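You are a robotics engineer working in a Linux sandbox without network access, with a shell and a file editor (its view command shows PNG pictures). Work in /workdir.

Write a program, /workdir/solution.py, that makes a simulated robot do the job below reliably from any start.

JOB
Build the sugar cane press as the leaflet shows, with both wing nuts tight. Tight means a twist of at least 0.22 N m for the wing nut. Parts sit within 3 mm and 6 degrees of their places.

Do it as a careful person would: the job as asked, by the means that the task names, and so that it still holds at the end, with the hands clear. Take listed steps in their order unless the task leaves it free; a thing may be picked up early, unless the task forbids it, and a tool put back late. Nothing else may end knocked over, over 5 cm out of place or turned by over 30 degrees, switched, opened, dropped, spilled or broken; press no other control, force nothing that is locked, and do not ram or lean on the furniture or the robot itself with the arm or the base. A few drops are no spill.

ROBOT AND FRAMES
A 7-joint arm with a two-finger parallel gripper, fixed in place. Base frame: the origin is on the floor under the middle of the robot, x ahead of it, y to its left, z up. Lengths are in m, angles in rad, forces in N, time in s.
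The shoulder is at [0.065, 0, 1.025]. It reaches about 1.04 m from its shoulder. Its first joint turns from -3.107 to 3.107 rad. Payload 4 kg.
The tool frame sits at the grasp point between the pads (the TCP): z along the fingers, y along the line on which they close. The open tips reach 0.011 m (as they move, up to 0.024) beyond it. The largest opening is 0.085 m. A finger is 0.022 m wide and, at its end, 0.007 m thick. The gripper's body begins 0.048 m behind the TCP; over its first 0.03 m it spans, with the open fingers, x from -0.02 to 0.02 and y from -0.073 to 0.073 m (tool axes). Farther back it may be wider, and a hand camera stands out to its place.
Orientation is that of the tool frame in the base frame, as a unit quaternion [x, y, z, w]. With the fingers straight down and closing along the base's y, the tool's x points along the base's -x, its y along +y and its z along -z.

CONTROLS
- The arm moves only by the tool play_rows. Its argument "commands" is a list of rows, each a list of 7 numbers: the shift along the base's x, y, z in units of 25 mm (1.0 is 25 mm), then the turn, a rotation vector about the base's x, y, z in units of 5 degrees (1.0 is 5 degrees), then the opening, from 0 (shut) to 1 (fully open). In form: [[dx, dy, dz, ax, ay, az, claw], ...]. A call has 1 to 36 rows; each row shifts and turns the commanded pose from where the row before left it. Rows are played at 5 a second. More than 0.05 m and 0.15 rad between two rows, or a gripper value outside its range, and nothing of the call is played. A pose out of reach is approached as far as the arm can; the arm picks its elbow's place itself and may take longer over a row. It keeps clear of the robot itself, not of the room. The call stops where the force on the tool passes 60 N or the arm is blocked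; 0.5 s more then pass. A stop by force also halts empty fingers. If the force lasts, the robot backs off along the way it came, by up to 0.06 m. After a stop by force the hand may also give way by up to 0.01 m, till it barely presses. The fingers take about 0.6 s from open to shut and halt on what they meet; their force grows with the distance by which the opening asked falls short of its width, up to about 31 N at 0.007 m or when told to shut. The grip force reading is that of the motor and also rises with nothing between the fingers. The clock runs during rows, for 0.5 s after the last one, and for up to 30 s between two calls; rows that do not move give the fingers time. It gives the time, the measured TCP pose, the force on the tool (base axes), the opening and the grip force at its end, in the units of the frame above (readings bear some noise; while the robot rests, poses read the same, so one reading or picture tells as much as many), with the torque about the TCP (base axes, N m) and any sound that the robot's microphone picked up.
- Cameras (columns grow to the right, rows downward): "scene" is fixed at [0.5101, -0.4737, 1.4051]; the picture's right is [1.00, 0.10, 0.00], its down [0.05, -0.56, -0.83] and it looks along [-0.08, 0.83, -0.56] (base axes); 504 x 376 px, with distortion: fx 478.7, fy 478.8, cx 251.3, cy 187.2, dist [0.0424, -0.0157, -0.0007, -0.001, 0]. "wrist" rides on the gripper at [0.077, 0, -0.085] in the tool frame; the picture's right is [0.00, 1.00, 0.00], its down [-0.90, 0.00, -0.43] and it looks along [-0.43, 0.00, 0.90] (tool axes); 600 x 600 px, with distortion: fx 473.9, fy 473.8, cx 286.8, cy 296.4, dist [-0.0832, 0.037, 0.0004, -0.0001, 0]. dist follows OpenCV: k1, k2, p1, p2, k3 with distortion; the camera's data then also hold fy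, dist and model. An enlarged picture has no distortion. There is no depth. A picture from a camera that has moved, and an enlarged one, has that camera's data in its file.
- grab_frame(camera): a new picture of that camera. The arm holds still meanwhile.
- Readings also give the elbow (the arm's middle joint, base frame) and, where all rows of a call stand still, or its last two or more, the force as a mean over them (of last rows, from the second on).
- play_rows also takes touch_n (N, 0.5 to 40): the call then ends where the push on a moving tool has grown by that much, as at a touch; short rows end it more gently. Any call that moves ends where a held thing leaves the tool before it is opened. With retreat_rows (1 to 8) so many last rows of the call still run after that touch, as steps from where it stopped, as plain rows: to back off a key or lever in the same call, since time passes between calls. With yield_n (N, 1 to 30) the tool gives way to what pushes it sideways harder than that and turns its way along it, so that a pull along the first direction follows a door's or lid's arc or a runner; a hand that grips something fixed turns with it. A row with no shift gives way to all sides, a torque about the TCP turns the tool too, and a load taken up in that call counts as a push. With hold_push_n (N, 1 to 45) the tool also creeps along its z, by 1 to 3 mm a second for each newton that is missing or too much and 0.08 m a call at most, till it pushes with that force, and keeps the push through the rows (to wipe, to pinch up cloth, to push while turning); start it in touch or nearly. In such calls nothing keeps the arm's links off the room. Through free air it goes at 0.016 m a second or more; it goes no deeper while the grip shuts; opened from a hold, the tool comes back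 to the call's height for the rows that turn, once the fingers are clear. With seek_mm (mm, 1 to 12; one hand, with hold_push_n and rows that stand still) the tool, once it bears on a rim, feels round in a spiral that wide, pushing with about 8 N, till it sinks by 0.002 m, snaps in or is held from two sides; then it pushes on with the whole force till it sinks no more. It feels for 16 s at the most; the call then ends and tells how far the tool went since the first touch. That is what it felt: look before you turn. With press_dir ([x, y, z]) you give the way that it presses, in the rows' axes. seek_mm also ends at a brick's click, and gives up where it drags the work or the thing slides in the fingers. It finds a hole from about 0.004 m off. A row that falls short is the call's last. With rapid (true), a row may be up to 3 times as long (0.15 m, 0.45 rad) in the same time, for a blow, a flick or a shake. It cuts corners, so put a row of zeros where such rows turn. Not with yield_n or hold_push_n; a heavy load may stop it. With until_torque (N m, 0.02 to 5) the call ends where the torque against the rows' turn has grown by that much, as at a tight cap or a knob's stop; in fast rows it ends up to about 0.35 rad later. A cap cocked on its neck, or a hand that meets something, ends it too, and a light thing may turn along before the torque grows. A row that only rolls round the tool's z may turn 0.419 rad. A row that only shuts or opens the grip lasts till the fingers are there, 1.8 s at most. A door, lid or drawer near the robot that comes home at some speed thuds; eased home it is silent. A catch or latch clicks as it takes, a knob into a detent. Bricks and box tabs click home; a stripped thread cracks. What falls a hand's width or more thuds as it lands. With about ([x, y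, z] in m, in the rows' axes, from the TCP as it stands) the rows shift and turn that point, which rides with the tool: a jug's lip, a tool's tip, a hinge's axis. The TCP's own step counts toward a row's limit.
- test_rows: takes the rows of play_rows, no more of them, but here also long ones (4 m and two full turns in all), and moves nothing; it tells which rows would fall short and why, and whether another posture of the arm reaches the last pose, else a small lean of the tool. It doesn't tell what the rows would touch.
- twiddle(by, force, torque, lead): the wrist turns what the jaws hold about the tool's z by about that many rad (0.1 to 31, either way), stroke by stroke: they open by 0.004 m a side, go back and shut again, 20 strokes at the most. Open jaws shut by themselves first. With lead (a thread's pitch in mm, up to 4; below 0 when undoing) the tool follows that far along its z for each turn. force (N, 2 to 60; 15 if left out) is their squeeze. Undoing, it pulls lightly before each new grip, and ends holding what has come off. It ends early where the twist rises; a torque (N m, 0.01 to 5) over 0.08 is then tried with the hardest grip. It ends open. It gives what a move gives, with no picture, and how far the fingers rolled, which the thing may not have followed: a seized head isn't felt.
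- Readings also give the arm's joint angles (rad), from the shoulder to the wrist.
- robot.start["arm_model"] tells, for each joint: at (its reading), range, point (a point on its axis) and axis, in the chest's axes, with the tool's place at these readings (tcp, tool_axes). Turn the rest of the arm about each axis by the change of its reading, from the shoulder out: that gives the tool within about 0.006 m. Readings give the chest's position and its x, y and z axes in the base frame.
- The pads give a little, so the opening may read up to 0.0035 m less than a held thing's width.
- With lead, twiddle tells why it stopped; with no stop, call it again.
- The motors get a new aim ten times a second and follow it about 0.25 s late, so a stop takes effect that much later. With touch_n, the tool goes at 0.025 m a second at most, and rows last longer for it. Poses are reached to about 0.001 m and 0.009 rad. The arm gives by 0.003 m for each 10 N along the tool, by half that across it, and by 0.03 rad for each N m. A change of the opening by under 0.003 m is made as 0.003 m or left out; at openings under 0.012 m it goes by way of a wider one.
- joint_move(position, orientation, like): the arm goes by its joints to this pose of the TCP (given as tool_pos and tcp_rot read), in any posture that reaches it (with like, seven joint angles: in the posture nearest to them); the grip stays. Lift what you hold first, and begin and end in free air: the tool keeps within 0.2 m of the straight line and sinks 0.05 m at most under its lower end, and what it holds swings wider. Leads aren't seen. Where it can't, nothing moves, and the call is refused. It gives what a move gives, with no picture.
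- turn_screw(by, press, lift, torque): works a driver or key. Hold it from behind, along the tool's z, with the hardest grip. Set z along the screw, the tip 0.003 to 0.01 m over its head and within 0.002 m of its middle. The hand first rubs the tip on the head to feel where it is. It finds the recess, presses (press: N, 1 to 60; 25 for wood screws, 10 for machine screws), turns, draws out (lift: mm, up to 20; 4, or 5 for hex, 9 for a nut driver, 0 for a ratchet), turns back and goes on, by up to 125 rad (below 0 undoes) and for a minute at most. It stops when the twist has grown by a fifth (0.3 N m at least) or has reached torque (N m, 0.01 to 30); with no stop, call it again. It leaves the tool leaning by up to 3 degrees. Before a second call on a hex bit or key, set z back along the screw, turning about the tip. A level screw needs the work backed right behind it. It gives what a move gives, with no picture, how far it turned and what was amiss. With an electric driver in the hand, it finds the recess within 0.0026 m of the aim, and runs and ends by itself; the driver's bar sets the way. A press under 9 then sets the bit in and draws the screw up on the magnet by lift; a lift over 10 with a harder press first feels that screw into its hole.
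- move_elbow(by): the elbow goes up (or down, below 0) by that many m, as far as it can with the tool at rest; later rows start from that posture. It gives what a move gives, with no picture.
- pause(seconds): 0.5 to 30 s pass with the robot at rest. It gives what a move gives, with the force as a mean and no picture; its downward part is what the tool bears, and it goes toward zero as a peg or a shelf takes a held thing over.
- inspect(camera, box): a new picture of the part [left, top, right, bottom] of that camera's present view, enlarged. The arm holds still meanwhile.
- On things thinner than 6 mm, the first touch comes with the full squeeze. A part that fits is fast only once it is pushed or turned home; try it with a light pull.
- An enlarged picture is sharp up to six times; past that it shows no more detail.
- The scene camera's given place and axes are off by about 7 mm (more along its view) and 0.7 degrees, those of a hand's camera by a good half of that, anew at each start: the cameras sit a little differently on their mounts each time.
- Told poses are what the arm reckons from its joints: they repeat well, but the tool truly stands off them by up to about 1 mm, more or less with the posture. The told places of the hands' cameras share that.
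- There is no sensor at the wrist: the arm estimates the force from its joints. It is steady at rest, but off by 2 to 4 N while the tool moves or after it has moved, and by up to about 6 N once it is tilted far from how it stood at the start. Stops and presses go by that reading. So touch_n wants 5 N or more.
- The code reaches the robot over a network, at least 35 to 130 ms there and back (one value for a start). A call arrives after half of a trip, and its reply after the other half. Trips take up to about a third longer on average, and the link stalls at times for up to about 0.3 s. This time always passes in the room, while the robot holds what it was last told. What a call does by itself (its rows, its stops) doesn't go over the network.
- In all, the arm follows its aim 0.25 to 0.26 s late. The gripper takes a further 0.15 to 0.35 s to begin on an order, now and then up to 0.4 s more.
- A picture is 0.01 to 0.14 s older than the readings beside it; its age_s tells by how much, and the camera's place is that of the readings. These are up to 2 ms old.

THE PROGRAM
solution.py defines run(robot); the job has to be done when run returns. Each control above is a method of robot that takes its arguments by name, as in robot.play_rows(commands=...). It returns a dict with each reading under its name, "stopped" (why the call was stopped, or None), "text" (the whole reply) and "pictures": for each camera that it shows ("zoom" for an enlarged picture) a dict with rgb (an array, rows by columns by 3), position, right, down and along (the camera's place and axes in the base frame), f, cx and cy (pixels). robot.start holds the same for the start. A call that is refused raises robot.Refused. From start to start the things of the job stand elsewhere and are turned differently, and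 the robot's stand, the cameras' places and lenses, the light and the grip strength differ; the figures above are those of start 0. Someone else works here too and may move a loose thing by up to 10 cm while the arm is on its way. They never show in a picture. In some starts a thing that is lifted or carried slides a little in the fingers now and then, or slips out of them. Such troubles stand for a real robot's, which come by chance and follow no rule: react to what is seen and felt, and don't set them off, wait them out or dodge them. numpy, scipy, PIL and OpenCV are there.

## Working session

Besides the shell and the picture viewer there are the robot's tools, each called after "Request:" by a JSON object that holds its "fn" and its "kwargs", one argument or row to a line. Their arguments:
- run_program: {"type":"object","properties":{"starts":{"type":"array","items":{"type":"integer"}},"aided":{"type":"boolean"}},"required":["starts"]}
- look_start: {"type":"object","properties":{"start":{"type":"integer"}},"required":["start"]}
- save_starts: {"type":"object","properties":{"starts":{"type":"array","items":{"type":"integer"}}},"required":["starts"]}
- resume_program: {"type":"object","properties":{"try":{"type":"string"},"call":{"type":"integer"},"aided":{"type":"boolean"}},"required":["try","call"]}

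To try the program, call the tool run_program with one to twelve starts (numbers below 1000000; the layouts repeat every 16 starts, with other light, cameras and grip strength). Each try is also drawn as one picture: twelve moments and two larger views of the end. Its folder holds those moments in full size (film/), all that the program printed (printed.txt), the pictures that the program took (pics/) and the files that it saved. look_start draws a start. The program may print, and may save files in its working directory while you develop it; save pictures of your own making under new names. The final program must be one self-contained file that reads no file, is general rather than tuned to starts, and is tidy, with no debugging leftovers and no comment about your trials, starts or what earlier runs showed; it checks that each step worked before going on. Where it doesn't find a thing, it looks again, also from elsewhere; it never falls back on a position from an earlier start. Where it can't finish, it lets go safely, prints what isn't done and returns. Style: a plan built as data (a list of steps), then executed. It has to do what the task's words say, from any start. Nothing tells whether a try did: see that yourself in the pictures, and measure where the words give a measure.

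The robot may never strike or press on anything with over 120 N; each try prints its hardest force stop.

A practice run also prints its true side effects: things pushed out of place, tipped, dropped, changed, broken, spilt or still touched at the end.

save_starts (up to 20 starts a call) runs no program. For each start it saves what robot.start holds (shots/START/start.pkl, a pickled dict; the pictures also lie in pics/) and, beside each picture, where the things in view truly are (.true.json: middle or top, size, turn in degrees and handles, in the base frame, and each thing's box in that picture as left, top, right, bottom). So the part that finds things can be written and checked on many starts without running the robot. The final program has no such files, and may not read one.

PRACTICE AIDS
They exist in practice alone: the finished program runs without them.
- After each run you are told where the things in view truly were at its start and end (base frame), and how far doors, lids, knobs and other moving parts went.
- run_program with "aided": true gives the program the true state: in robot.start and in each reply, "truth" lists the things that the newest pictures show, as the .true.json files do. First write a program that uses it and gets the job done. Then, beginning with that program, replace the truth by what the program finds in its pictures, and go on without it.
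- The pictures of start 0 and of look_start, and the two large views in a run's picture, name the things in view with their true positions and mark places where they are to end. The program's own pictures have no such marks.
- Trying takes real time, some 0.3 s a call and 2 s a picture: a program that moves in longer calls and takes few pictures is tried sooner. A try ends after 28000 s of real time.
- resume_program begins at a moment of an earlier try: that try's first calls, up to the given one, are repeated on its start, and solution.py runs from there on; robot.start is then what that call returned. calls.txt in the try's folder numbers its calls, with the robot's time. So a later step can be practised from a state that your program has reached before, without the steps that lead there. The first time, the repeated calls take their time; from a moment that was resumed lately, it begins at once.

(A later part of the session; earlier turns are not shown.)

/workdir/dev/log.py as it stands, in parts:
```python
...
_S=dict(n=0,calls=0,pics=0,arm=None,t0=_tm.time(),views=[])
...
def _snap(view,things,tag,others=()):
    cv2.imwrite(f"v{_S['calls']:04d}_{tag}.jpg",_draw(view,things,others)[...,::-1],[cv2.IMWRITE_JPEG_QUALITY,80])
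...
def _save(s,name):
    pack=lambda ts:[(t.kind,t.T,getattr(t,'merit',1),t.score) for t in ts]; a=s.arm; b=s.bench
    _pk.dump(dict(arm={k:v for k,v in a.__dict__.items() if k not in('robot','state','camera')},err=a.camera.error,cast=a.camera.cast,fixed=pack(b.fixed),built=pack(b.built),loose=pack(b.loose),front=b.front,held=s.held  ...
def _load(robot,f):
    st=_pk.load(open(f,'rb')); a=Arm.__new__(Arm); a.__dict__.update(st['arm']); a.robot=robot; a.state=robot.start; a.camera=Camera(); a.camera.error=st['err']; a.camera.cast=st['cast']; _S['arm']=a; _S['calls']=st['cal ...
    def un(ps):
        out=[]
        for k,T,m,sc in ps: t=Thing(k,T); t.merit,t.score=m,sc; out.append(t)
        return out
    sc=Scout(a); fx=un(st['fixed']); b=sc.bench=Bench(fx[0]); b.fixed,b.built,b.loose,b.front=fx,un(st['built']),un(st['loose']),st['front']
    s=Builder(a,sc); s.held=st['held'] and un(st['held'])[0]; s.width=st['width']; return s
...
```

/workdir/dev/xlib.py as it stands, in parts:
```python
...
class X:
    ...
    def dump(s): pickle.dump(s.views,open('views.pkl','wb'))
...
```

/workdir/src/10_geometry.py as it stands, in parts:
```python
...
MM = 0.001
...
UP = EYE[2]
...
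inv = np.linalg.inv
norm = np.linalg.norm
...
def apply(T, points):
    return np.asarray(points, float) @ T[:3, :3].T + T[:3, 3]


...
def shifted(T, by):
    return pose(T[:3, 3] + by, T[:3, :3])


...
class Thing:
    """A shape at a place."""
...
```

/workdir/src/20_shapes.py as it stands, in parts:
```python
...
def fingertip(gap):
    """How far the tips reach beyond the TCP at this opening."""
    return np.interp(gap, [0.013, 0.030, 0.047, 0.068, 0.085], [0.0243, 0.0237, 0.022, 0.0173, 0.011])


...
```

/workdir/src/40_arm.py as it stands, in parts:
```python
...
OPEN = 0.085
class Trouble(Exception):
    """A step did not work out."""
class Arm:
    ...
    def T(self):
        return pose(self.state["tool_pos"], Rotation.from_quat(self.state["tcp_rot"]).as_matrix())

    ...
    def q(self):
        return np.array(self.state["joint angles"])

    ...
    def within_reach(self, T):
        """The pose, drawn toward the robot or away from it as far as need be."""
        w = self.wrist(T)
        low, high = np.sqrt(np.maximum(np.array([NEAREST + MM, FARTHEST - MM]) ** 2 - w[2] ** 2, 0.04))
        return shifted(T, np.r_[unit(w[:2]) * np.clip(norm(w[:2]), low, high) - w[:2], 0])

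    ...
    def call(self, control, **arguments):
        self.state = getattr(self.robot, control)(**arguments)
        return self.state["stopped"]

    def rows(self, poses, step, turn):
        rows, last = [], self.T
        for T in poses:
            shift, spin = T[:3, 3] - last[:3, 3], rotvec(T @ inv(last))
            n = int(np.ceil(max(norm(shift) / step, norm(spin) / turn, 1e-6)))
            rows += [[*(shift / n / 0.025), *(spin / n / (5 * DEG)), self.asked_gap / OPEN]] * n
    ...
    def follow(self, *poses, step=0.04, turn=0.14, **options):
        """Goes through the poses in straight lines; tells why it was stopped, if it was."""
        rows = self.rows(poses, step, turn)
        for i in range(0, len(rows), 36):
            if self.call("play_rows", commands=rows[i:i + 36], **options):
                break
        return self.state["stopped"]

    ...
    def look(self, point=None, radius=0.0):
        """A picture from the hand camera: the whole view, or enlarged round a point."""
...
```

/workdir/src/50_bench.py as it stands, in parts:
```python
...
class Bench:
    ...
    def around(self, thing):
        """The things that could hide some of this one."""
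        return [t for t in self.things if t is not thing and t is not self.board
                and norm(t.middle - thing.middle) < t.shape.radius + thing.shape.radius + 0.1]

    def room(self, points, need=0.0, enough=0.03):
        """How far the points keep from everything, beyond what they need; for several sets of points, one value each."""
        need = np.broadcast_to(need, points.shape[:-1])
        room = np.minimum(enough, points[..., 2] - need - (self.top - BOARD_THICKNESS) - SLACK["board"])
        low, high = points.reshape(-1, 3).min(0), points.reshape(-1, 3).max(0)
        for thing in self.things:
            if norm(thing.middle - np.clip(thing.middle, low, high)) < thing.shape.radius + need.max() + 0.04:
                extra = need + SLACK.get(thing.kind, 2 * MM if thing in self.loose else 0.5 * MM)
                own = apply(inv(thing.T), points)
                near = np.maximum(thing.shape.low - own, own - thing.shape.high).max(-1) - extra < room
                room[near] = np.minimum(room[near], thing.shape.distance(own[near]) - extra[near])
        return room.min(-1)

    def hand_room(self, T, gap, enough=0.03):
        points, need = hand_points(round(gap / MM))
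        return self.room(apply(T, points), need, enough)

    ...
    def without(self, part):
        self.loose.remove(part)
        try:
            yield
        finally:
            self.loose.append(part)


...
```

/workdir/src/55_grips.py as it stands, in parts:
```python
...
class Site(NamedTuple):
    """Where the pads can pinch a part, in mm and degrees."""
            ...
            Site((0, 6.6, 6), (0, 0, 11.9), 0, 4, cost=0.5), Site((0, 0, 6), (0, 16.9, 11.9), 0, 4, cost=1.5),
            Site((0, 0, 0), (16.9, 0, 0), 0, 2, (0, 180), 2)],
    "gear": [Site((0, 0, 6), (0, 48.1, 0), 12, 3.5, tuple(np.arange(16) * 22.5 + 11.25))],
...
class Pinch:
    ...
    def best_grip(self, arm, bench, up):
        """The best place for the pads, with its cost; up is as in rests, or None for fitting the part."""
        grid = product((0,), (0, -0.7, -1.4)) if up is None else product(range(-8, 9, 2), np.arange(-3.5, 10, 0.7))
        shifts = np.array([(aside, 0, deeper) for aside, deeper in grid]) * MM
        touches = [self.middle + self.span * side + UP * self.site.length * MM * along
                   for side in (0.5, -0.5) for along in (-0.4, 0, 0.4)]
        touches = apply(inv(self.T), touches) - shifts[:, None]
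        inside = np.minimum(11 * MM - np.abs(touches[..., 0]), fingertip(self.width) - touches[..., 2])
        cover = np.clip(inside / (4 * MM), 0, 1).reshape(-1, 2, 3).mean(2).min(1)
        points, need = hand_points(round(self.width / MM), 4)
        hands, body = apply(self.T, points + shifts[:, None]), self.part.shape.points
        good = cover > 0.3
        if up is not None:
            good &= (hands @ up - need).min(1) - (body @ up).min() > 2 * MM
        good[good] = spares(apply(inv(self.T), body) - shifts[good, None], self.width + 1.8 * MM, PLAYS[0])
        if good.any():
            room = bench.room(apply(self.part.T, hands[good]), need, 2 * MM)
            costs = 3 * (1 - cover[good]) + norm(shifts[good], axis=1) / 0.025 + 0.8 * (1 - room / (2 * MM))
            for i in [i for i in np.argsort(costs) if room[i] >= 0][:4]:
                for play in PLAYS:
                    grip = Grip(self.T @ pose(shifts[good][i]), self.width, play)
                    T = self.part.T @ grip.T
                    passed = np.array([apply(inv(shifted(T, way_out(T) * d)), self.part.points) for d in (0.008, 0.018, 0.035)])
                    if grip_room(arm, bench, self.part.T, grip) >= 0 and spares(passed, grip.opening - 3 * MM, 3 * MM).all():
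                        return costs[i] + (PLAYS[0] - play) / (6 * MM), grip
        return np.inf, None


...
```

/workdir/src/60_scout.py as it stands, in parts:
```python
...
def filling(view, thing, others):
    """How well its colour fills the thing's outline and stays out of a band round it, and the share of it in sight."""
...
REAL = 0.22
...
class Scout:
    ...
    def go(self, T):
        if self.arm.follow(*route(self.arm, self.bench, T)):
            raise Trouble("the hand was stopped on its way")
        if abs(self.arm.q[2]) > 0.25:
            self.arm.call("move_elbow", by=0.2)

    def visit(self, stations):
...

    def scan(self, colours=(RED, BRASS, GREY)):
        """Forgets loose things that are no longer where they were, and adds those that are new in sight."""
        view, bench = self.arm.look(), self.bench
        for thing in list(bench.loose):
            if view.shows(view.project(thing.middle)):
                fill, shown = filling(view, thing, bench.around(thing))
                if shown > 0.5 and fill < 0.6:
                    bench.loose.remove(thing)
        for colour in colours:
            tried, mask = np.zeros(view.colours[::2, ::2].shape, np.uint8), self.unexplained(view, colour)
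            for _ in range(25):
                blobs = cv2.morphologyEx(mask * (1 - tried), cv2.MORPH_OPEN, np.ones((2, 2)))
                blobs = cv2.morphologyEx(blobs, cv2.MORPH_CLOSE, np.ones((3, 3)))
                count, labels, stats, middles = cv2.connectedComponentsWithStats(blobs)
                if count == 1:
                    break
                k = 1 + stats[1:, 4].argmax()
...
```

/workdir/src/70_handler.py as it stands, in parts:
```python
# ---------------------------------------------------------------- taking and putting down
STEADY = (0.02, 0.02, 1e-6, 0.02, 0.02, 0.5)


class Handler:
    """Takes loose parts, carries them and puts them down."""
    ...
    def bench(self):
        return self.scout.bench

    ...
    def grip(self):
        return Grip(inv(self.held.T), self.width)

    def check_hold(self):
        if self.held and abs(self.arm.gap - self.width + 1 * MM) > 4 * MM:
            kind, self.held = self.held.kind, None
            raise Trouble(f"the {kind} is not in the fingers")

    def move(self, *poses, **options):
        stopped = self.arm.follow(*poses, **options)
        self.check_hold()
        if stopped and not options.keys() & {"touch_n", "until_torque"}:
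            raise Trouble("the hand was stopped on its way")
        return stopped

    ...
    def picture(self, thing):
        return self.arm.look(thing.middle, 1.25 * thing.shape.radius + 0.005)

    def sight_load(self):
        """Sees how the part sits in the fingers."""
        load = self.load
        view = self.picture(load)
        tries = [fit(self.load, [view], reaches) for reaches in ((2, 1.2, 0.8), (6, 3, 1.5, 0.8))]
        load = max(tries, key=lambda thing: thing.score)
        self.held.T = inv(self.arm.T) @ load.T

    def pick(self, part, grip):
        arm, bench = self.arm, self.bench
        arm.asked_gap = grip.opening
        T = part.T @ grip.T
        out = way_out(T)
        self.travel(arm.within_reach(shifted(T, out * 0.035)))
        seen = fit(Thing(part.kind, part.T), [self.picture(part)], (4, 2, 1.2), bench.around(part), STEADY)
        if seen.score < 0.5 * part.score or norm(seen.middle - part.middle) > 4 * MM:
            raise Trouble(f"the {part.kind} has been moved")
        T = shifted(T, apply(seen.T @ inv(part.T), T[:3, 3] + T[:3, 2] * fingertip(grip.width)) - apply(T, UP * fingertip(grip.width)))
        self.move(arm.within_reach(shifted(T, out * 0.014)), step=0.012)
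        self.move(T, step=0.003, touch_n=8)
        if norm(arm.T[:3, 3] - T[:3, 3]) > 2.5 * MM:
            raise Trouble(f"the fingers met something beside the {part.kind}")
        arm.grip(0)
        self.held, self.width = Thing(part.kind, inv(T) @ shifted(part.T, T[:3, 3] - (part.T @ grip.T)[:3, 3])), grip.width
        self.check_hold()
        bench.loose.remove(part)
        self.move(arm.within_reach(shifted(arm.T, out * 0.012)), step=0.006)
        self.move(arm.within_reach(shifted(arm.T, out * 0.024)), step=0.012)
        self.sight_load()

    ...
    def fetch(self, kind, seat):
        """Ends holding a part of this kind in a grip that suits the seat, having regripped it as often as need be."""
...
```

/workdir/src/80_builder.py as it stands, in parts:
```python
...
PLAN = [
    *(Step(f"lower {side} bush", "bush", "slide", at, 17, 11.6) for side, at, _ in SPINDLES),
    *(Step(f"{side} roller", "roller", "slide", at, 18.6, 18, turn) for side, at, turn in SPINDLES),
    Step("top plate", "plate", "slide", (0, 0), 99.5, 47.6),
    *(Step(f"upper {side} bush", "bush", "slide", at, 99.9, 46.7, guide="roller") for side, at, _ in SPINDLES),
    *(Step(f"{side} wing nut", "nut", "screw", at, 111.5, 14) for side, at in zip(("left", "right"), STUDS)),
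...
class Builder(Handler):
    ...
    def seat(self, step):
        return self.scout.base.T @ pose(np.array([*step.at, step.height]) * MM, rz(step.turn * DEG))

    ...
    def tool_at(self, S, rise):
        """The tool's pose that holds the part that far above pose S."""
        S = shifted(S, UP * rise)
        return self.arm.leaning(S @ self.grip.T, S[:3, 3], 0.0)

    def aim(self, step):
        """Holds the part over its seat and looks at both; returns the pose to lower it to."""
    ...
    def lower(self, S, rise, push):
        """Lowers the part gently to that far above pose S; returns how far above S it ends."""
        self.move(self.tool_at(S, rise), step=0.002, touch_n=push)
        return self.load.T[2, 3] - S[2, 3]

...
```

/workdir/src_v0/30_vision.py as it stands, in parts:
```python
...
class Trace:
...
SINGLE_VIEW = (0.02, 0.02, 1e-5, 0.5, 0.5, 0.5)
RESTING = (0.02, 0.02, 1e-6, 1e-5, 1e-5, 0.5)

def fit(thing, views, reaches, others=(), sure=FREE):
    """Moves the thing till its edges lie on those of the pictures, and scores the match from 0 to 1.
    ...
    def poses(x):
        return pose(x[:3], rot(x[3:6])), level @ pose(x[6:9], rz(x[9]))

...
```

```bash
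cd /workdir && wc -l src/* dev/log.py; cut -c1-170 runs/024_start3/printed.txt | head -230
```

```text
   13 src/00_head.py
  246 src/10_geometry.py
   79 src/20_shapes.py
  184 src/30_vision.py
  112 src/40_arm.py
  100 src/50_bench.py
  224 src/55_grips.py
  415 src/60_scout.py
  131 src/70_handler.py
  161 src/80_builder.py
   96 dev/log.py
 1761 total
[9s c5]    call joint_move stop:  F [-2.6 -0.5  0.9] gap 85.2 q3 0.05 
[9s c6]   scan +plate[266, 126, 21]t0m0.62 +bar[-3, -107, 43]t0m0.64
[12s c7]    call joint_move stop:  F [-1.3  1.1  0.9] gap 85.2 q3 0.01 
[21s c12]    call move_elbow stop:  F [-0.7  0.8  1.2] gap 85.2 q3 -0.27 
[26s c15]    call move_elbow stop:  F [-1.2 -1.1  0.2] gap 85.2 q3 -0.50 
[30s c18]    call move_elbow stop:  F [-0.6 -0.9  0.8] gap 85.2 q3 -0.43 
[34s c21]    call move_elbow stop:  F [-0.8 -1.   0.9] gap 85.2 q3 -0.62 
[34s c22] bearings base [406.9 363.3 757.5] yaw -45.0 lean [0. 0.] cam [-1.   2.1  4.8] [-1.4  1.2  1.5] front 0.199 leaflet ['[-297.9  217.5  -12. ] yaw -3.4 lean [0. 0.
[41s c24]    call move_elbow stop:  F [ 0.4 -1.5  0. ] gap 85.2 q3 -0.41 
[41s c38]   scan +bush[-249, 73, 10]t1m0.71 +bush[-403, -129, 10]t1m0.66 +bush[-351, 106, 10]t1m0.71 +bush[-391, -29, 10]t0m0.67 +bush[-412, 30, 10]t1m0.68 +bush[-335, -4
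[49s c46]   scan +plate[270, 116, 15]t0m0.73 +bar[0, -114, 36]t0m0.62 +gear[313, -81, 6]t1m0.55 +gear[214, -155, 6]t0m0.56 +nut[107, 167, 7]t86m0.42
[55s c47]    call joint_move stop:  F [-3.3 -0.4  0.3] gap 85.2 q3 0.02 
[55s c50]   scan +gear[421, -13, 6]t0m0.59 +nut[306, -166, 8]t90m0.61
[60s c52]    call move_elbow stop:  F [-0.3 -0.1  0.8] gap 85.2 q3 -0.26 
[64s c59]   scan +roller[-97, 164, 64]t1m0.34
[64s c59] survey {'bush': 6, 'roller': 3, 'plate': 1, 'bar': 1, 'gear': 3, 'nut': 2}
[64s c59] == lower back bush
[72s c61]    call move_elbow stop:  F [-1.1  0.4  1. ] gap 85.2 q3 -0.35 
[80s c76]    call move_elbow stop:  F [-0.2  0.1  0.3] gap 85.2 q3 -0.17 
[82s c79]   study bush score 0.71 moved 0.8 tilt 1 [-249.    72.7    0.1] yaw -135.2 lean [-0.4 -0.4]
[82s c79]   plan w30.0 play 6.0 lean 1 up None 0.7s
[86s c81]    pick bush 0.73 shift [-0.1 -0.1 -0. ] turn [-0.4 -0.4  0. ]
[88s c83]    guarded8 free left [ 0.4 -0.3 -0.4] F [-1.   0.3  1.3]
[93s c87]    load 0.61 gap 29.6 shift [ 0.9 -0.  -0.1] turn [ 0.8 -0.  -0. ]
[97s c89]    load 0.67 gap 29.6 shift [0.2 0.  0.4] turn [ 0.6  0.3 -0. ]
[97s c90]    sight_base base 0.68 shift [ 0.1  0.3 -0. ] turn [-0.  0. -0.]
[102s c93]    guarded15 free left [0.  0.3 3.3] F [-0.7 -1.8  7. ]
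[104s c95]    SHORT [ 0.2 -0.3 -3.4] [ 0.8  0.7 -0.   1.6  0.1  0.8  0.5]
[105s c97]    confirm bush 0.69 shift [0.4 0.  0. ] turn [-0.6  0.5  0. ]
[105s c97] == lower left bush
[109s c104]   scan -roller[-312, 24, 64]t0m0.37 +roller[-313, 24, 64]t1m0.25
[115s c108]   study bush score 0.70 moved 0.7 tilt 0 [-335.6  -49.2    0. ] yaw 45.0 lean [-0.1  0.1]
[115s c108]   plan w30.0 play 6.0 lean 0 up None 0.5s
[118s c110]    pick bush 0.77 shift [ 0.3 -0.5 -0. ] turn [-1.2  0.   0. ]
[121s c112]    guarded8 free left [-0.3  0.1 -0. ] F [-0.2 -0.8  0.9]
[125s c116]    load 0.62 gap 29.6 shift [ 0.7  0.1 -0.5] turn [ 0.6 -0.1  0. ]
[129s c118]    load 0.66 gap 29.6 shift [-0.3  0.3  0.2] turn [ 0.4  0.3 -0. ]
[129s c119]    sight_base base 0.67 shift [-0.3  0.3  0. ] turn [-0. -0. -0.]
[134s c122]    guarded15 free left [0.1 0.3 3.3] F [-1.2 -1.9  7.9]
[137s c124]    SHORT [ 0.1 -0.1 -2.4] [ 0.9  0.7 -0.   1.7  0.   0.8  0.4]
[138s c126]    confirm bush 0.68 shift [-0.2  0.1  0. ] turn [-0.5  0.3  0. ]
[138s c126] == lower right bush
[142s c136]   scan -roller[-313, 24, 64]t1m0.25 +roller[-312, 24, 64]t1m0.26
[148s c140]   study bush score 0.71 moved 0.3 tilt 0 [-351.3  106.1    0. ] yaw 45.0 lean [-0.3  0.1]
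[148s c140]   plan w30.0 play 6.0 lean 0 up None 0.5s
[151s c142]    pick bush 0.74 shift [-0.3 -0.4 -0. ] turn [-0.6 -0.2  0. ]
[154s c144]    guarded8 free left [-0.4  0.8  1.4] F [-0.2 -0.1  1.3]
[158s c148]    load 0.62 gap 29.2 shift [-1.   0.3  0.3] turn [-0.2 -0.1  0. ]
[162s c150]    load 0.62 gap 29.2 shift [ 0.2  0.2 -0.3] turn [0.  0.1 0. ]
[162s c151]    sight_base base 0.55 shift [ 0.  -0.4 -0. ] turn [-0.  0. -0.]
[167s c154]    guarded15 free left [ 0.3 -0.   3.7] F [ 0.  -0.1  7.9]
[170s c156]    SHORT [-0.3  0.1 -3.4] [ 0.7  0.7 -0.1  1.7  0.1  0.8  1. ]
[171s c158]    confirm bush 0.65 shift [ 0.2 -0.6  0. ] turn [-0.9  0.   0. ]
[171s c158] == back roller
[174s c169]   scan -bar[0, -114, 36]t0m0.62 +nut[89, -85, 9]t90m0.25
[181s c173]   study roller score 0.56 moved 0.8 tilt 0 [-96.2 163.9   0. ] yaw 80.2 lean [0.  0.1]
[181s c173]   plan w9.6 play 6.0 lean 0 up None 0.3s
[185s c175]    pick roller 0.56 shift [0.1 0.3 0. ] turn [-0.1  0.2 -0.5]
[188s c177]    guarded8 free left [-0.9 -0.2 -0.3] F [-0.3 -0.9  1.1]
[191s c181]    load 0.55 gap 9.2 shift [0.5 0.5 1. ] turn [ 0.1 -0.1  0.8]
[193s c183]    load 0.54 gap 9.2 shift [ 1.3 -0.3 -2.9] turn [ 0.1 -0.7  0.2]
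[193s c184]    sight_base base 0.63 shift [ 0.1  0.5 -0. ] turn [0.  0.  0.1]
[198s c187]    guarded15 free left [1.  0.4 5.4] F [-0.9 -0.4  6.3]
[200s c189]    SHORT [-0.8 -1.1 -2.8] [ 0.8  0.6  0.   1.5 -0.   1.   0. ]
[201s c190]    guarded15 free left [0.6 0.5 5.2] F [-0.7 -1.4  7.1]
[204s c192]    SHORT [ 0.  -0.  -5.3] [ 0.8  0.6  0.   1.5 -0.   1.1  0. ]
[206s c194]    confirm roller 0.57 shift [ 0.4 -1.2  0. ] turn [-0.1  0.1  1.9]
[206s c194] == left roller
[214s c206]   study roller score 0.52 moved 0.5 tilt 0 [-192.1  124.7    0. ] yaw 67.9 lean [-0.1  0. ]
[214s c206]   plan w9.6 play 6.0 lean 0 up None 0.4s
[217s c208]    pick roller 0.49 shift [0.1 0.4 0. ] turn [0.1 0.1 3. ]
[220s c210]    guarded8 free left [-0.2 -0.3  0.5] F [-0.3 -0.1  1.7]
[223s c214]    load 0.57 gap 9.5 shift [ 1.9  0.4 -1.3] turn [ 0.2 -0.5  2.4]
[227s c216]    load 0.55 gap 9.5 shift [-0.8 -0.3  0.5] turn [ 0.   0.3 -0.4]
[227s c217]    sight_base base 0.66 shift [ 0.  -0.2 -0. ] turn [ 0.   0.  -0.1]
[232s c220]    guarded15 free left [ 0.9 -0.4  4.4] F [-1.3  0.4  6.8]
[235s c222]    SHORT [-0.5 -0.1 -4.3] [ 0.9  0.5 -0.   1.6  0.   1.   0.1]
[236s c224]    confirm roller 0.55 shift [ 0.6 -1.1  0. ] turn [-0.1  0.1  2.8]
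[236s c224] == right roller
[239s c245]   scan +bar[9, -120, 28]t0m0.63 +nut[-31, -156, 17]t131m0.26 +nut[19, -96, 18]t126m0.27
[250s c249]   study roller score 0.55 moved 0.4 tilt 0 [-312.2   23.8    0. ] yaw 29.1 lean [-0.2 -0.1]
[250s c249]   plan w9.6 play 6.0 lean 0 up None 0.3s
[252s c251]    pick roller 0.56 shift [-0.1  0.  -0. ] turn [0.  0.1 2. ]
[255s c253]    guarded8 free left [-0.6 -0.1  0.3] F [-0.3  0.4  1.8]
[258s c257]    load 0.59 gap 9.5 shift [ 1.   0.3 -1.4] turn [-0.3 -0.7  2. ]
[263s c259]    load 0.54 gap 9.5 shift [-0.3  0.1  0.5] turn [-0.2  0.2 -0.5]
[263s c260]    sight_base base 0.59 shift [ 0.1 -0.1 -0. ] turn [-0.  -0.   0.1]
[268s c263]    guarded15 free left [-0.5  0.4  4. ] F [-0.2 -1.1  7.4]
[271s c265]    SHORT [ 0.   0.2 -4.7] [ 0.7  0.5 -0.   1.6 -0.   1.   0.3]
[272s c267]    confirm roller 0.57 shift [-0.7  0.3 -0. ] turn [-0.1 -0.   0.2]
[272s c267] == top plate
[275s c288]   scan -gear[313, -81, 6]t1m0.55 -gear[214, -155, 6]t0m0.56 -nut[306, -166, 8]t90m0.61 -nut[89, -85, 9]t90m0.25 +gear[312, -81, 6]t0m0.39 +gear[213, -156, 6]t
[286s c292]   study plate score 0.77 moved 0.3 tilt 0 [269.8 115.7   8.5] yaw -0.0 lean [0.1 0.2]
[286s c292]   plan w68.0 play 6.0 lean 0 up None 0.0s
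[290s c294]    pick plate 0.70 shift [ 0.1 -0.3 -0. ] turn [ 0.2 -0.3 -0. ]
[293s c296]    guarded8 free left [ 0.9 -0.1 -0.4] F [-0.5  0.5  1. ]
[297s c300]    load 0.60 gap 68.0 shift [-0.7 -0.   0.6] turn [-0.2 -0.4 -0.1]
[301s c302]    load 0.61 gap 68.0 shift [-0.6  0.2 -0.4] turn [ 0.1  0.2 -0.1]
[301s c303]    sight_base base 0.53 shift [ 0.3 -0.3 -0. ] turn [ 0.  -0.  -0.3]
[309s c306]    guarded15 free left [0.1 0.1 2.1] F [-1.5 -1.   4.1]
[312s c308]    SHORT [ 0.   0.5 -2.2] [ 1.   0.6  0.3  1.6 -0.2  1.  -1.4]
[313s c310]    confirm plate 0.62 shift [ 1.1 -0.5 -0. ] turn [ 0.2 -0.2 -0.2]
[313s c310] == upper back bush
[322s c319]   study bush score 0.72 moved 0.3 tilt 0 [-391.1  -28.9    0.1] yaw -95.2 lean [-0.4  0.3]
[322s c319]   plan w30.0 play 6.0 lean 0 up None 0.6s
[324s c321]    pick bush 0.77 shift [-0.3 -0.5 -0. ] turn [-0.8  0.5  0. ]
[327s c323]    guarded8 free left [0.  0.8 0. ] F [-0.3  0.   1.8]
[331s c327]    load 0.60 gap 28.7 shift [-0.1  0.6 -0.2] turn [-0.4  0.   0. ]
[335s c329]    load 0.62 gap 28.7 shift [ 0.9  0.5 -0.3] turn [-0.1  0.9 -0. ]
[335s c330]    sight_base base 0.61 shift [-0.2  0.5 -0. ] turn [ 0.  -0.   0.3]
[335s c331]    sight_built roller 0.41 shift [ 0.   0.1 -0. ] turn [-0.   0.  -4.4]
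[344s c334]    guarded15 free left [ 0.3 -0.4  2.9] F [-1.2 -0.6  4.1]
[347s c336]    SHORT [-0.4  0.7 -2.3] [ 0.8  0.6  0.   1.5 -0.   1.1 -0.4]
[348s c338]    confirm bush 0.74 shift [ 0.2 -1.2 -0. ] turn [-0.3  0.7  0. ]
[348s c338] == upper left bush
[351s c350]   scan -bush[-403, -129, 10]t1m0.66 +bush[-403, -130, 10]t0m0.41
[359s c354]   study bush score 0.55 moved 0.2 tilt 0 [-412.4   30.2    0.1] yaw -35.0 lean [0.1 0.4]
[359s c354]   plan w30.0 play 6.0 lean 0 up None 0.5s
[361s c356]    pick bush 0.77 shift [ 0.1 -0.6 -0. ] turn [-1.5  0.   0. ]
[364s c358]    guarded8 free left [ 0.  -0.4  0.3] F [ 0.1 -1.2  1.7]
[368s c362]    load 0.63 gap 28.7 shift [0.1 0.2 0.6] turn [ 0.2 -0.8 -0. ]
[372s c364]    load 0.62 gap 28.7 shift [ 1.1  0.7 -0.5] turn [-0.2  0.1  0. ]
[372s c365]    sight_base base 0.65 shift [-0.4  0.2 -0. ] turn [ 0. -0. -0.]
[372s c366]    sight_built roller 0.58 shift [ 0.4 -0.3 -0. ] turn [ 0.   0.  -1.4]
[380s c369]    guarded15 free left [ 0.6 -0.   2.9] F [-1.7 -1.2  7.2]
[383s c371]    SHORT [-0.   0.3 -2.7] [ 0.8  0.6 -0.1  1.6  0.1  1.  -0.1]
[384s c373]    confirm bush 0.74 shift [ 0.9 -1.4 -0. ] turn [-0.6  0.6 -0. ]
[384s c373] == upper right bush
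[389s c375]    call move_elbow stop:  F [-0.5 -0.4  1.2] gap 85.2 q3 -0.19 
[393s c381]   study bush score 0.67 moved 1.6 tilt 0 [-403.2 -129.     0.1] yaw -35.6 lean [-0.2 -0.4]
[393s c381]   plan w30.0 play 6.0 lean 0 up None 0.5s
[396s c383]    pick bush 0.76 shift [ 0.3 -0.2 -0. ] turn [-0.8 -0.3  0. ]
[398s c385]    guarded8 free left [ 0.8 -0.6 -0.3] F [-0.2  0.8  1.2]
[402s c389]    load 0.64 gap 29.6 shift [ 0.7  0.1 -0.6] turn [1.  0.1 0. ]
[406s c391]    load 0.64 gap 29.6 shift [-0.2  0.5  0. ] turn [-0.1  0.   0. ]
[406s c392]    sight_base base 0.50 shift [-0.1 -0.6 -0. ] turn [-0.   0.   0.1]
[406s c393]    sight_built roller 0.39 shift [ 0.2 -0.1 -0. ] turn [-0.   0.   0.9]
[415s c396]    guarded15 TOUCH left [ 0.3 -0.4 13.4] F [-0.4 -1.3  1.2]
[419s c399]    guarded15 TOUCH left [-0.5 -0.3 13.4] F [-1.  -1.9  1.9]
[422s c402]    guarded15 TOUCH left [-0.1 -0.4 13.3] F [-0.3 -0.9  2. ]
[426s c405]    guarded15 TOUCH left [ 0.4 -0.5 13.2] F [-0.5 -0.4  1.5]
[430s c408]    guarded15 TOUCH left [-0.  -0.2 13.4] F [ 0.  -0.2  3. ]
[434s c411]    guarded15 TOUCH left [ 0.2  0.7 13.2] F [-1.7 -0.4  1.2]
[437s c414]    guarded15 TOUCH left [-0.6 -0.3 13.1] F [-1.6 -1.1  2.8]
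[441s c417]    guarded15 TOUCH left [ 0.1 -0.9 13.2] F [-0.6 -1.3  2.1]
[445s c420]    guarded15 TOUCH left [ 0.9 -0.9 13.3] F [-0.8 -0.7  2.2]
[449s c423]    guarded15 TOUCH left [ 0.1 -0.5 13.5] F [-0.1 -1.1  3.8]
[452s c426]    guarded15 TOUCH left [-0.3  0.5 13.2] F [ 1.6 -0.5  2.8]
[456s c429]    guarded15 TOUCH left [ 0.5  0.3 13. ] F [-0.3 -0.6  1.6]
[460s c432]    guarded15 free left [0.2 0.3 2. ] F [-0.7 -0.4  7.5]
[463s c434]    SHORT [ 0.5 -0.4 -2.2] [ 0.7  0.6 -0.1  1.6  0.1  1.   1. ]
[464s c436]    confirm bush 0.70 shift [-0.4  0.2 -0. ] turn [-0.9  0.2  0. ]
[464s c436] == back gear
[471s c443]   study gear score 0.73 moved 2.0 tilt 0 [ 212.3 -154.1    0.1] yaw 121.6 lean [-0.2 -0.1]
[471s c443]   plan w48.1 play 6.0 lean 0 up None 0.2s
[473s c445]    pick gear 0.74 shift [-0.  -0.5  0. ] turn [-0.3  0.3  0. ]
[476s c447]    guarded8 free left [0.5 1.9 0.3] F [-1.2 -1.2  1.8]
[480s c451]    load 0.86 gap 47.9 shift [-0.5  0.8 -0.4] turn [ 0.4  0.6 -0.4]
[484s c453]    load 0.79 gap 47.9 shift [ 0.1 -0.4  0.2] turn [-0.  -0.1 -0.1]
[484s c454]    sight_base base 0.62 shift [0.3 0.4 0. ] turn [ 0.  -0.  -0.1]
[484s c455]    sight_built roller 0.50 shift [ 0.2 -0.  -0. ] turn [0.  0.  2.8]
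[489s c458]    guarded10 free left [ 0.  -0.2 -0.4] F [ 1.2 -0.5  0.6]
[493s c461]    guarded10 free left [0.4 0.3 2.6] F [-1.  -2.2  4.8]
[496s c463]    SHORT [-0.1 -0.2 -2.4] [ 0.9  0.6  0.1  1.4 -0.1  1.1 -0.2]
[497s c465]    confirm gear 0.75 shift [ 0.9 -1.  -0. ] turn [ 0.  -0.  -0.1]
[497s c465] == left gear
[501s c467]    call move_elbow stop:  F [ 0.  -0.4  1.2] gap 85.2 q3 0.27 
[501s c472]   scan +nut[345, -180, -2]t83m0.39
[505s c474]    call move_elbow stop:  F [ 0.8 -1.8  1.1] gap 85.2 q3 0.26 
[508s c477]    call move_elbow stop:  F [-0.6 -0.3  0.9] gap 85.2 q3 0.25 
[508s c478]   study gear score 0.74 moved 1.3 tilt 0 [311.9 -80.    0. ] yaw 113.5 lean [-0.1  0. ]
[508s c478]   plan w48.1 play 6.0 lean 0 up None 0.2s
[511s c480]    pick gear 0.75 shift [-0.4  0.1  0. ] turn [-0.   0.4 -0. ]
[514s c482]    guarded8 free left [ 0.5 -0.2  0.2] F [-1.1 -0.5  2.5]
[518s c486]    load 0.76 gap 47.9 shift [-0.1  0.5  0.2] turn [-0.4 -0.4  0.2]
[522s c488]    load 0.72 gap 47.9 shift [ 0.4 -0.2 -0.3] turn [ 0.  -0.1 -0. ]
[522s c489]    sight_base base 0.60 shift [ 0.3  0.1 -0. ] turn [-0.  0.  0.]
[522s c490]    sight_built roller 0.35 shift [-0.3  0.3  0. ] turn [-0.  -0.   4.8]
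[522s c491]    sight_built gear 0.69 shift [-0.3 -0.  -0. ] turn [-0.   0.  -0.1]
[527s c494]    guarded10 free left [0.2 0.2 0.4] F [ 0.  -1.3  0. ]
[531s c497]    guarded10 free left [ 0.2 -0.1  2.4] F [-1.2 -1.1  6.7]
[534s c499]    SHORT [-0.   0.5 -2.1] [ 1.   0.5  0.1  1.6 -0.1  1.  -0.8]
[535s c501]    confirm gear 0.75 shift [ 0.3 -1.2 -0. ] turn [-0.1  0.1  0. ]
[535s c501] == right gear
[540s c503]    call move_elbow stop:  F [-0.8 -1.2  0.9] gap 85.2 q3 0.32 
[542s c506]    call move_elbow stop:  F [-1.2 -0.4  1.7] gap 85.2 q3 0.32 
[545s c509]    call move_elbow stop:  F [0.7 1.1 1. ] gap 85.2 q3 0.33 
[545s c510]   study gear score 0.79 moved 0.6 tilt 0 [421.8 -12.2   0. ] yaw -173.6 lean [-0.   0.2]
[545s c510]   plan w48.1 play 6.0 lean 0 up None 0.2s
[547s c512]    pick gear 0.77 shift [-0.4  0.1  0. ] turn [ 0.   0.2 -0. ]
[550s c514]    guarded8 free left [-0.1 -0.5 -0.2] F [-0.6 -0.9  2.9]
[554s c518]    load 0.75 gap 47.9 shift [ 0.4  0.3 -0.2] turn [-0.1  0.   0.4]
[559s c520]    load 0.84 gap 47.9 shift [-0.8  0.  -0.3] turn [-0.  -0.1 -0. ]
[559s c521]    sight_base base 0.62 shift [-0.4 -0.4 -0. ] turn [ 0. -0.  0.]
[559s c522]    sight_built roller 0.51 shift [-0.2  0.2 -0. ] turn [ 0.   0.  -0.3]
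[559s c523]    sight_built gear 0.71 shift [-0.3  0.6 -0. ] turn [-0.  0. -0.]
[563s c526]    guarded10 free left [ 0.1 -0.3  0.1] F [ 0.  -0.3  0.3]
[568s c529]    guarded10 free left [-0.2  0.6  3. ] F [ 0.2 -2.9  5.5]
[570s c531]    SHORT [-0.6 -0.3 -2.3] [ 0.6  0.6 -0.2  1.6  0.1  1.   0.4]
[572s c533]    confirm gear 0.79 shift [-1.  1. -0.] turn [-0.   0.  -0.1]
[572s c533] == turning bar
[575s c535]    call move_elbow stop:  F [ 1.3 -0.7  0.4] gap 85.2 q3 -0.27 
[575s c537]   scan -nut[-31, -156, 17]t131m0.26 -nut[19, -96, 18]t126m0.27
[578s c539]    call move_elbow stop:  F [ 0.1 -1.1  1.4] gap 85.2 q3 -0.34 
[580s c542]   study bar score 0.65 moved 15.5 tilt 1 [  -1.5 -114.     3. ] yaw 179.9 lean [-0.3  0.6]
[580s c542]   plan w18.0 play 6.0 lean 1 up None 0.1s
[584s c544]    pick bar 0.70 shift [-0.7  0.2 -0. ] turn [ 0.2 -0.2  0.1]
[587s c546]    guarded8 free left [-0.2  0.3  0.8] F [-0.1 -0.4  0.8]
[590s c550]    load 0.79 gap 18.0 shift [-6.4  1.  10.4] turn [ 3.6 -1.7  0. ]
[594s c552]    load 0.78 gap 18.0 shift [ 0.6 -0.1  0.2] turn [ 0.  -0.2  0.1]
[594s c553]    sight_base base 0.59 shift [ 0.6  0.6 -0. ] turn [-0.  -0.   0.4]
[594s c554]    sight_built gear 0.65 shift [-0.6 -0.6  0. ] turn [-0.  -0.  -3.8]
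[598s c557]    guarded10 free left [0.1 0.1 4.2] F [-2.1 -0.3  6.8]
[600s c559]    SHORT [-0.8 -1.1 -3. ] [ 0.6  0.5 -0.4  1.5  0.2  1.1  1.3]
[601s c560]    guarded10 free left [0.7 0.6 4.3] F [-1.8 -0.7  5.4]
[603s c562]    SHORT [-0.4  0.6 -2.2] [ 0.6  0.6 -0.4  1.5  0.2  1.1  1.3]
[604s c563]    guarded10 free left [-0.3  0.   4.2] F [-2.1 -2.3  5.9]
[606s c565]    SHORT [ 0.8  0.2 -2.9] [ 0.6  0.6 -0.4  1.5  0.2  1.1  1.3]
[607s c566]    guarded10 free left [-0.  -0.1  4.1] F [ 0.5 -0.9  4.6]
[608s c568]    SHORT [-1.  -0.7 -2.6] [ 0.6  0.5 -0.4  1.5  0.2  1.1  1.3]
[610s c569]    guarded10 free left [0.3 0.1 4. ] F [-1.6 -2.3  5.1]
[612s c572]    guarded10 free left [0.3 0.4 4.2] F [-3.2 -0.9  7.1]
[614s c574]    SHORT [-0.1 -1.1 -3.1] [ 0.6  0.6 -0.4  1.5  0.2  1.1  1.3]
[615s c575]    guarded10 free left [-0.2  0.2  4.1] F [-1.4 -2.8  3.9]
[617s c577]    SHORT [-0.2  0.4 -2.9] [ 0.6  0.6 -0.4  1.5  0.2  1.1  1.3]
[618s c578]    guarded10 free left [0.2 0.7 4.1] F [-1.5 -2.6  4.8]
[620s c580]    SHORT [ 0.7 -0.6 -2.9] [ 0.6  0.6 -0.4  1.5  0.2  1.1  1.3]
[621s c581]    guarded10 free left [0.2 0.3 4. ] F [ 0.4 -2.7  5.1]
[623s c583]    SHORT [-0.8  0.5 -3. ] [ 0.6  0.6 -0.4  1.5  0.2  1.1  1.3]
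[624s c584]    guarded10 free left [0.4 0.5 4. ] F [-1.6 -1.4  4.6]
```

```bash
cd /workdir && python3 - <<'E'
p='src/40_arm.py'; s=open(p).read()
s=s.replace('''                break
        return self.state["stopped"]

    def jump''','''                return self.state["stopped"]
        short = self.T[:3, 3] - poses[-1][:3, 3]
        if "touch_n" in options and norm(short) > 1.2 * MM:
            self.call("play_rows", commands=self.rows([shifted(self.T, short * (1 - 0.4 * MM / norm(short)))], step, turn))
        return None

    def jump''')
s=s.replace('''        """Goes through the poses in straight lines; tells why it was stopped, if it was."""''','''        """Goes through the poses in straight lines; tells why it was stopped, if it was.

        A careful move that ends pressing on something eases off again.
        """''')
open(p,'w').write(s)
p='src/50_bench.py'; s=open(p).read()
s=s.replace("thing.shape.radius + need.max() + 0.04:","thing.shape.radius + need.max() + enough + 0.01:")
open(p,'w').write(s)
p='src/60_scout.py'; s=open(p).read()
s=s.replace('''        if abs(self.arm.q[2]) > 0.25:
            self.arm.call("move_elbow", by=0.2)
''','''        if abs(self.arm.q[2]) > 0.35 and self.bench.hand_room(T, OPEN, 0.08) > 0.07:
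            self.arm.jump(T)
''')
s=s.replace('''                if shown > 0.5 and fill < 0.6:
                    bench.loose.remove(thing)
''','''                if shown > 0.5 and fill < 0.6 and not self.still_there(thing):
                    bench.loose.remove(thing)
''')
s=s.replace('''    def scan(self, colours''','''    def still_there(self, thing):
        view, others = self.arm.look(thing.middle, 1.7 * thing.shape.radius), self.bench.around(thing)
        seen = fit(Thing(thing.kind, thing.T), [view], (4, 2), others, STEADY)
        return seen.score * filling(view, seen, others)[0] > 0.7 * REAL and norm(seen.middle - thing.middle) < 5 * MM

    def scan(self, colours''')
open(p,'w').write(s)
p='src/30_vision.py'; s=open(p).read()
s=s.replace("RESTING = (","STEADY = (0.02, 0.02, 1e-6, 0.02, 0.02, 0.5)\nRESTING = (")
open(p,'w').write(s)
p='src/70_handler.py'; s=open(p).read()
s=s.replace("STEADY = (0.02, 0.02, 1e-6, 0.02, 0.02, 0.5)\n\n\n","")
s=s.replace('''        load = self.load
        view = self.picture(load)
        tries = [fit(self.load, [view], reaches) for reaches in ((2, 1.2, 0.8), (6, 3, 1.5, 0.8))]
        load = max(tries, key=lambda thing: thing.score)
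        self.held.T = inv(self.arm.T) @ load.T
''','''        view = self.picture(self.load)
        near, far = (fit(self.load, [view], reaches) for reaches in ((2, 1.2, 0.8), (6, 3, 1.5, 0.8)))
        self.held.T = inv(self.arm.T) @ (far if far.score > 1.15 * near.score else near).T
''')
open(p,'w').write(s)
E
cat > dev/t2.py <<'E'
def st(a,tag):
    s=a.state; print(f"  [{s['time_s']:.1f} c{_S['calls']}] {tag}: z {s['tool_pos'][2]*1000:.2f} F {np.array(s['ft_force'])} M {np.round(s['ft_torque'],2).tolist()} gap {s['finger_gap']*1000:.1f} gf {s['grip_force']} q7 {a.q[6]:.2f} stop={(s['stopped'] or '')[:100]}")
def run(robot):
    b=_load(robot,'/workdir/runs/024_start3/ck436.pkl'); a=b.arm; step=PLAN[11]
    b.fetch('nut',b.seat(step)); S=b.aim(step); _save(b,'aimed'); st(a,'aimed'); _pk.dump(S,open('S.pkl','wb'))
    b.move(b.tool_at(S,0.022)); print(b.lower(S,0.009,5)*1000); st(a,'on stud'); b.sight_load(); _save(b,'onstud'); st(a,'saved')
    a.call('twiddle',by=9,force=15,torque=0.3,lead=1.25); st(a,'twiddle'); print(a.state['text'][:700])
    n=b.load; v=b.picture(n); _snap(v,[],'after')
E
python3 dev/build.py dev/log.py dev/t2.py
```

```text
1780 lines
```

Request:
{"fn": "resume_program", "kwargs": {
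  "try": "024_start3",
  "call": 436
}}

```text
start 3: the program crashed; ended at 604 s after 130 calls; force stops 0; side effects: none; picture: runs/025_start3/film.png
truly, at the start (base frame, m): red press base middle [0.4, 0.357, 0.817], turned -45.0 degrees; brass bush middle [-0.002, 0.525, 0.762], turned -54.0 degrees; brass bush middle [0.077, 0.588, 0.762], turned -28.0 degrees; fluted roller middle [0.171, 0.569, 0.816], turned -12.0 degrees; iron gear middle [0.664, 0.025, 0.758], turned -129.0 degrees; brass bush middle [0.104, 0.644, 0.762], turned 134.0 degrees; brass bush middle [0.103, 0.534, 0.762], turned 117.0 degrees; fluted roller middle [0.422, 0.515, 0.816], turned 125.0 degrees; iron gear middle [0.416, 0.072, 0.758], turned 167.0 degrees; brass bush middle [0.25, 0.559, 0.762], turned -49.0 degrees; brass bush middle [0.201, 0.655, 0.762], turned -148.0 degrees; fluted roller middle [0.327, 0.556, 0.816], turned -155.0 degrees; iron gear middle [0.538, 0.054, 0.758], turned 68.0 degrees; red top plate middle [0.647, 0.223, 0.766], turned -45.0 degrees; turning bar middle [0.293, 0.251, 0.787], turned -45.0 degrees; wing nut middle [0.567, 0.374, 0.76], turned 37.0 degrees
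truly, at the end (base frame, m): red press base middle [0.4, 0.357, 0.817], turned -45.0 degrees; brass bush middle [0.417, 0.331, 0.866], turned -55.0 degrees; brass bush middle [0.418, 0.375, 0.866], turned -53.0 degrees; fluted roller middle [0.417, 0.331, 0.84], turned -34.0 degrees; iron gear middle [0.664, 0.025, 0.758], turned -129.0 degrees; brass bush middle [0.374, 0.375, 0.866], turned 93.0 degrees; fluted roller middle [0.418, 0.374, 0.84], turned 136.0 degrees; iron gear middle [0.416, 0.072, 0.758], turned 167.0 degrees; fluted roller middle [0.374, 0.374, 0.84], turned -122.0 degrees; iron gear middle [0.538, 0.054, 0.758], turned 68.0 degrees; red top plate middle [0.407, 0.364, 0.862], turned -45.0 degrees; turning bar middle [0.293, 0.251, 0.787], turned -45.0 degrees; wing nut middle [0.582, 0.17, 0.76], turned 21.0 degrees; wing nut middle [0.491, -0.039, 0.749], turned 62.0 degrees; green work board middle [0.375, 0.332, 0.756], turned -45.0 degrees; bar rest middle [0.296, 0.254, 0.762], turned -45.0 degrees
shift [-1.2  0.2  1.6] turn [ 1.7 -2.8  0.9]
[520s c490]    guarded6 TOUCH left [0.2 0.3 1.8] F [-1.3 -0.3  2.4]
[523s c493]   put [250.   37.    8.4] yaw 65.0 lean [38.  81.6]
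[530s c502]   study nut score 0.55 moved 2.8 tilt 90 [251.2  40.    8.4] yaw 41.6 lean [40.9 80. ]
[530s c502]   plan w11.9 play 6.0 lean 8 up 90 2.9s
[535s c504]    pick nut 0.66 shift [-0.1 -0.5  0. ] turn [-1.  -2.4  1.6]
[538s c506]    guarded8 free left [-0.6  0.3 -0.2] F [-0.4 -0.1  1.9]
[542s c510]    load 0.49 gap 12.1 shift [ 1.9  0.3 -2.2] turn [-0.1  8.2 -0.6]
[544s c512]    load 0.54 gap 12.1 shift [-0.6  0.   2. ] turn [ 2.3 -3.3  1.3]
[547s c515]    guarded6 free left [1.1 0.3 1.9] F [-2.5 -1.6  4.8]
[551s c518]   put [250.   37.    8.4] yaw 65.0 lean [38.  81.6]
[557s c526]   study nut score 0.56 moved 3.3 tilt 90 [252.3  40.    8.5] yaw 42.0 lean [41.3 80.3]
[557s c526]   plan w11.9 play 6.0 lean 8 up 90 2.8s
[562s c528]    pick nut 0.67 shift [ 0.2 -0.1 -0. ] turn [-0.4 -2.6  0.6]
[565s c530]    guarded8 free left [0.2 0.7 0.1] F [-0.6 -1.8  1.8]
[568s c534]    load 0.58 gap 12.1 shift [ 0.2  0.3 -0.4] turn [-2.   2.9 -1.8]
[571s c536]    load 0.56 gap 12.1 shift [0.1 0.2 0.4] turn [4.3 1.1 2.2]
[574s c539]    guarded6 free left [-0.3  0.9  2.1] F [ 0.1 -1.6  2. ]
[578s c542]   put [250.   37.    8.4] yaw 65.0 lean [38.  81.6]
[584s c551]   study nut score 0.56 moved 2.6 tilt 90 [250.1  39.7   8.8] yaw 42.5 lean [38.5 81.7]
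[584s c551]   plan w11.9 play 6.0 lean 8 up 90 2.8s
[589s c553]    pick nut 0.60 shift [ 0.1  0.4 -0. ] turn [-1.9  1.2  0.2]
[592s c555]    guarded8 free left [0.3 0.3 0.5] F [ 1.4 -0.4  1.9]
[595s c559]    load 0.56 gap 12.1 shift [ 0.7  0.7 -1.6] turn [-4.1  6.3 -1.7]
[598s c561]    load 0.56 gap 12.1 shift [-0.2 -0.2  1.2] turn [6.4 1.5 2. ]
[601s c563]    guarded6 TOUCH left [-0.6 -0.1  2.6] F [-0.8  0.9  2.2]
[604s c566]   put [250.   37.    8.4] yaw 65.0 lean [38.  81.6]
Traceback (most recent call last):
  File "solution.py", line 1777, in run
    b.fetch('nut',b.seat(step)); S=b.aim(step); _save(b,'aimed'); st(a,'aimed'); _pk.dump(S,open('S.pkl','wb'))
    ~~~~~~~^^^^^^^^^^^^^^^^^^^^
  File "solution.py", line 1509, in fetch
    raise Trouble(f"the {kind} won't stand upright")
<run_path>.Trouble: the nut won't stand upright
```

```bash
cd /workdir && python3 - <<'E'
p='src/55_grips.py'; s=open(p).read()
s=s.replace('''            Site((0, 0, 0), (16.9, 0, 0), 0, 2, (0, 180), 2)],''','''            Site((0, 0, 0), (16.9, 0, 0), 0, 2, (0, 180), 2),
            *(Site((0, 0, 16), (37.6, face, 0), 5, 7, (0, 180), 0.2) for face in (3.3, -3.3))],''')
s=s.replace("good = cover > 0.3","good = cover > 0.25")
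open(p,'w').write(s)
p='src/70_handler.py'; s=open(p).read()
s=s.replace('''        near, far = (fit(self.load, [view], reaches) for reaches in ((2, 1.2, 0.8), (6, 3, 1.5, 0.8)))
        self.held.T = inv(self.arm.T) @ (far if far.score > 1.15 * near.score else near).T
''','''        stayed, slid = fit(self.load, [view], (2, 1.2, 0.8), sure=HELD), fit(self.load, [view], (6, 3, 1.5, 0.8))
        self.held.T = inv(self.arm.T) @ (slid if slid.score > 1.12 * stayed.score else stayed).T
''')
a=s.index("        T = shifted(T, apply(seen.T"); b=s.index("        self.check_hold()\n        bench.loose.remove")
s=s[:a]+'''        pads = apply(T, UP * fingertip(grip.width))
        shift = apply(seen.T @ inv(part.T), pads) - pads
        T, part.T = shifted(T, shift), shifted(part.T, shift)
        self.move(arm.within_reach(shifted(T, out * 0.014)), step=0.012)
        self.move(T, step=0.003, touch_n=8)
        if norm(arm.T[:3, 3] - T[:3, 3]) > 3 * MM:
            raise Trouble(f"the fingers met something beside the {part.kind}")
        with bench.without(part):
            lowest = bench.hand_room(shifted(T, -out * 0.8 * MM), grip.width) < 0
        if lowest:
            growth = (fingertip(grip.width) - fingertip(grip.opening)) * -T[2, 2]
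            self.move(shifted(T, -out * (growth + 3 * MM)), step=0.001, touch_n=6)
            self.move(shifted(arm.T, out * (growth + 0.3 * MM)))
        arm.grip(0)
        centred = shifted(part.T, T[:3, 1] * (T[:3, 1] @ (arm.T - T)[:3, 3]))
        self.held, self.width = Thing(part.kind, inv(arm.T) @ centred), grip.width
'''+s[b:]
open(p,'w').write(s)
p='src/30_vision.py'; s=open(p).read()
s=s.replace("RESTING = (","HELD = (0.25 * MM, 0.25 * MM, 0.25 * MM, 0.01, 0.01, 0.02)\nRESTING = (")
open(p,'w').write(s)
E
export OMP_NUM_THREADS=1 OPENBLAS_NUM_THREADS=1; python3 dev/p1.py 17 26;python3 dev/build.py dev/log.py dev/t2.py
```

```text
1: bu bu bu <ro t0 r0 w10 l9>9 t0 1s> ro ro <ro t91 r0 w14 l15>0 t90 3s> <ro t90 r-0 w41 l45>45 t0 1s> ro pl bu <bu t0 r0 w30 l15>15 t0 1s> bu <bu t70 r0 w30 l32>30 t8 2s> bu [nut t1 STUCK 6s] <nu t89 r-20 w12 l8>12 t90 2s> <nu t90 r0 w38 l22>40 t28 3s> nu [nut t1 STUCK 6s] NO-nut ge ge ge ba
10: bu bu <bu t0 r-0 w30 l8>8 t0 2s> bu ro <ro t0 r0 w10 l22>22 t0 1s> ro ro pl bu bu <bu t68 r0 w30 l21>13 t70 2s> <bu t68 r-0 w30 l30>30 t8 2s> bu <nu t88 r-2 w38 l21>40 t28 3s> nu <nu t137 r-1 w21 l18>28 t94 2s> <nu t94 r1 w38 l19>47 t28 5s> nu ge ge <ge t29 r0 w48 l9>20 t10 1s> ge ba
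1791 lines
```

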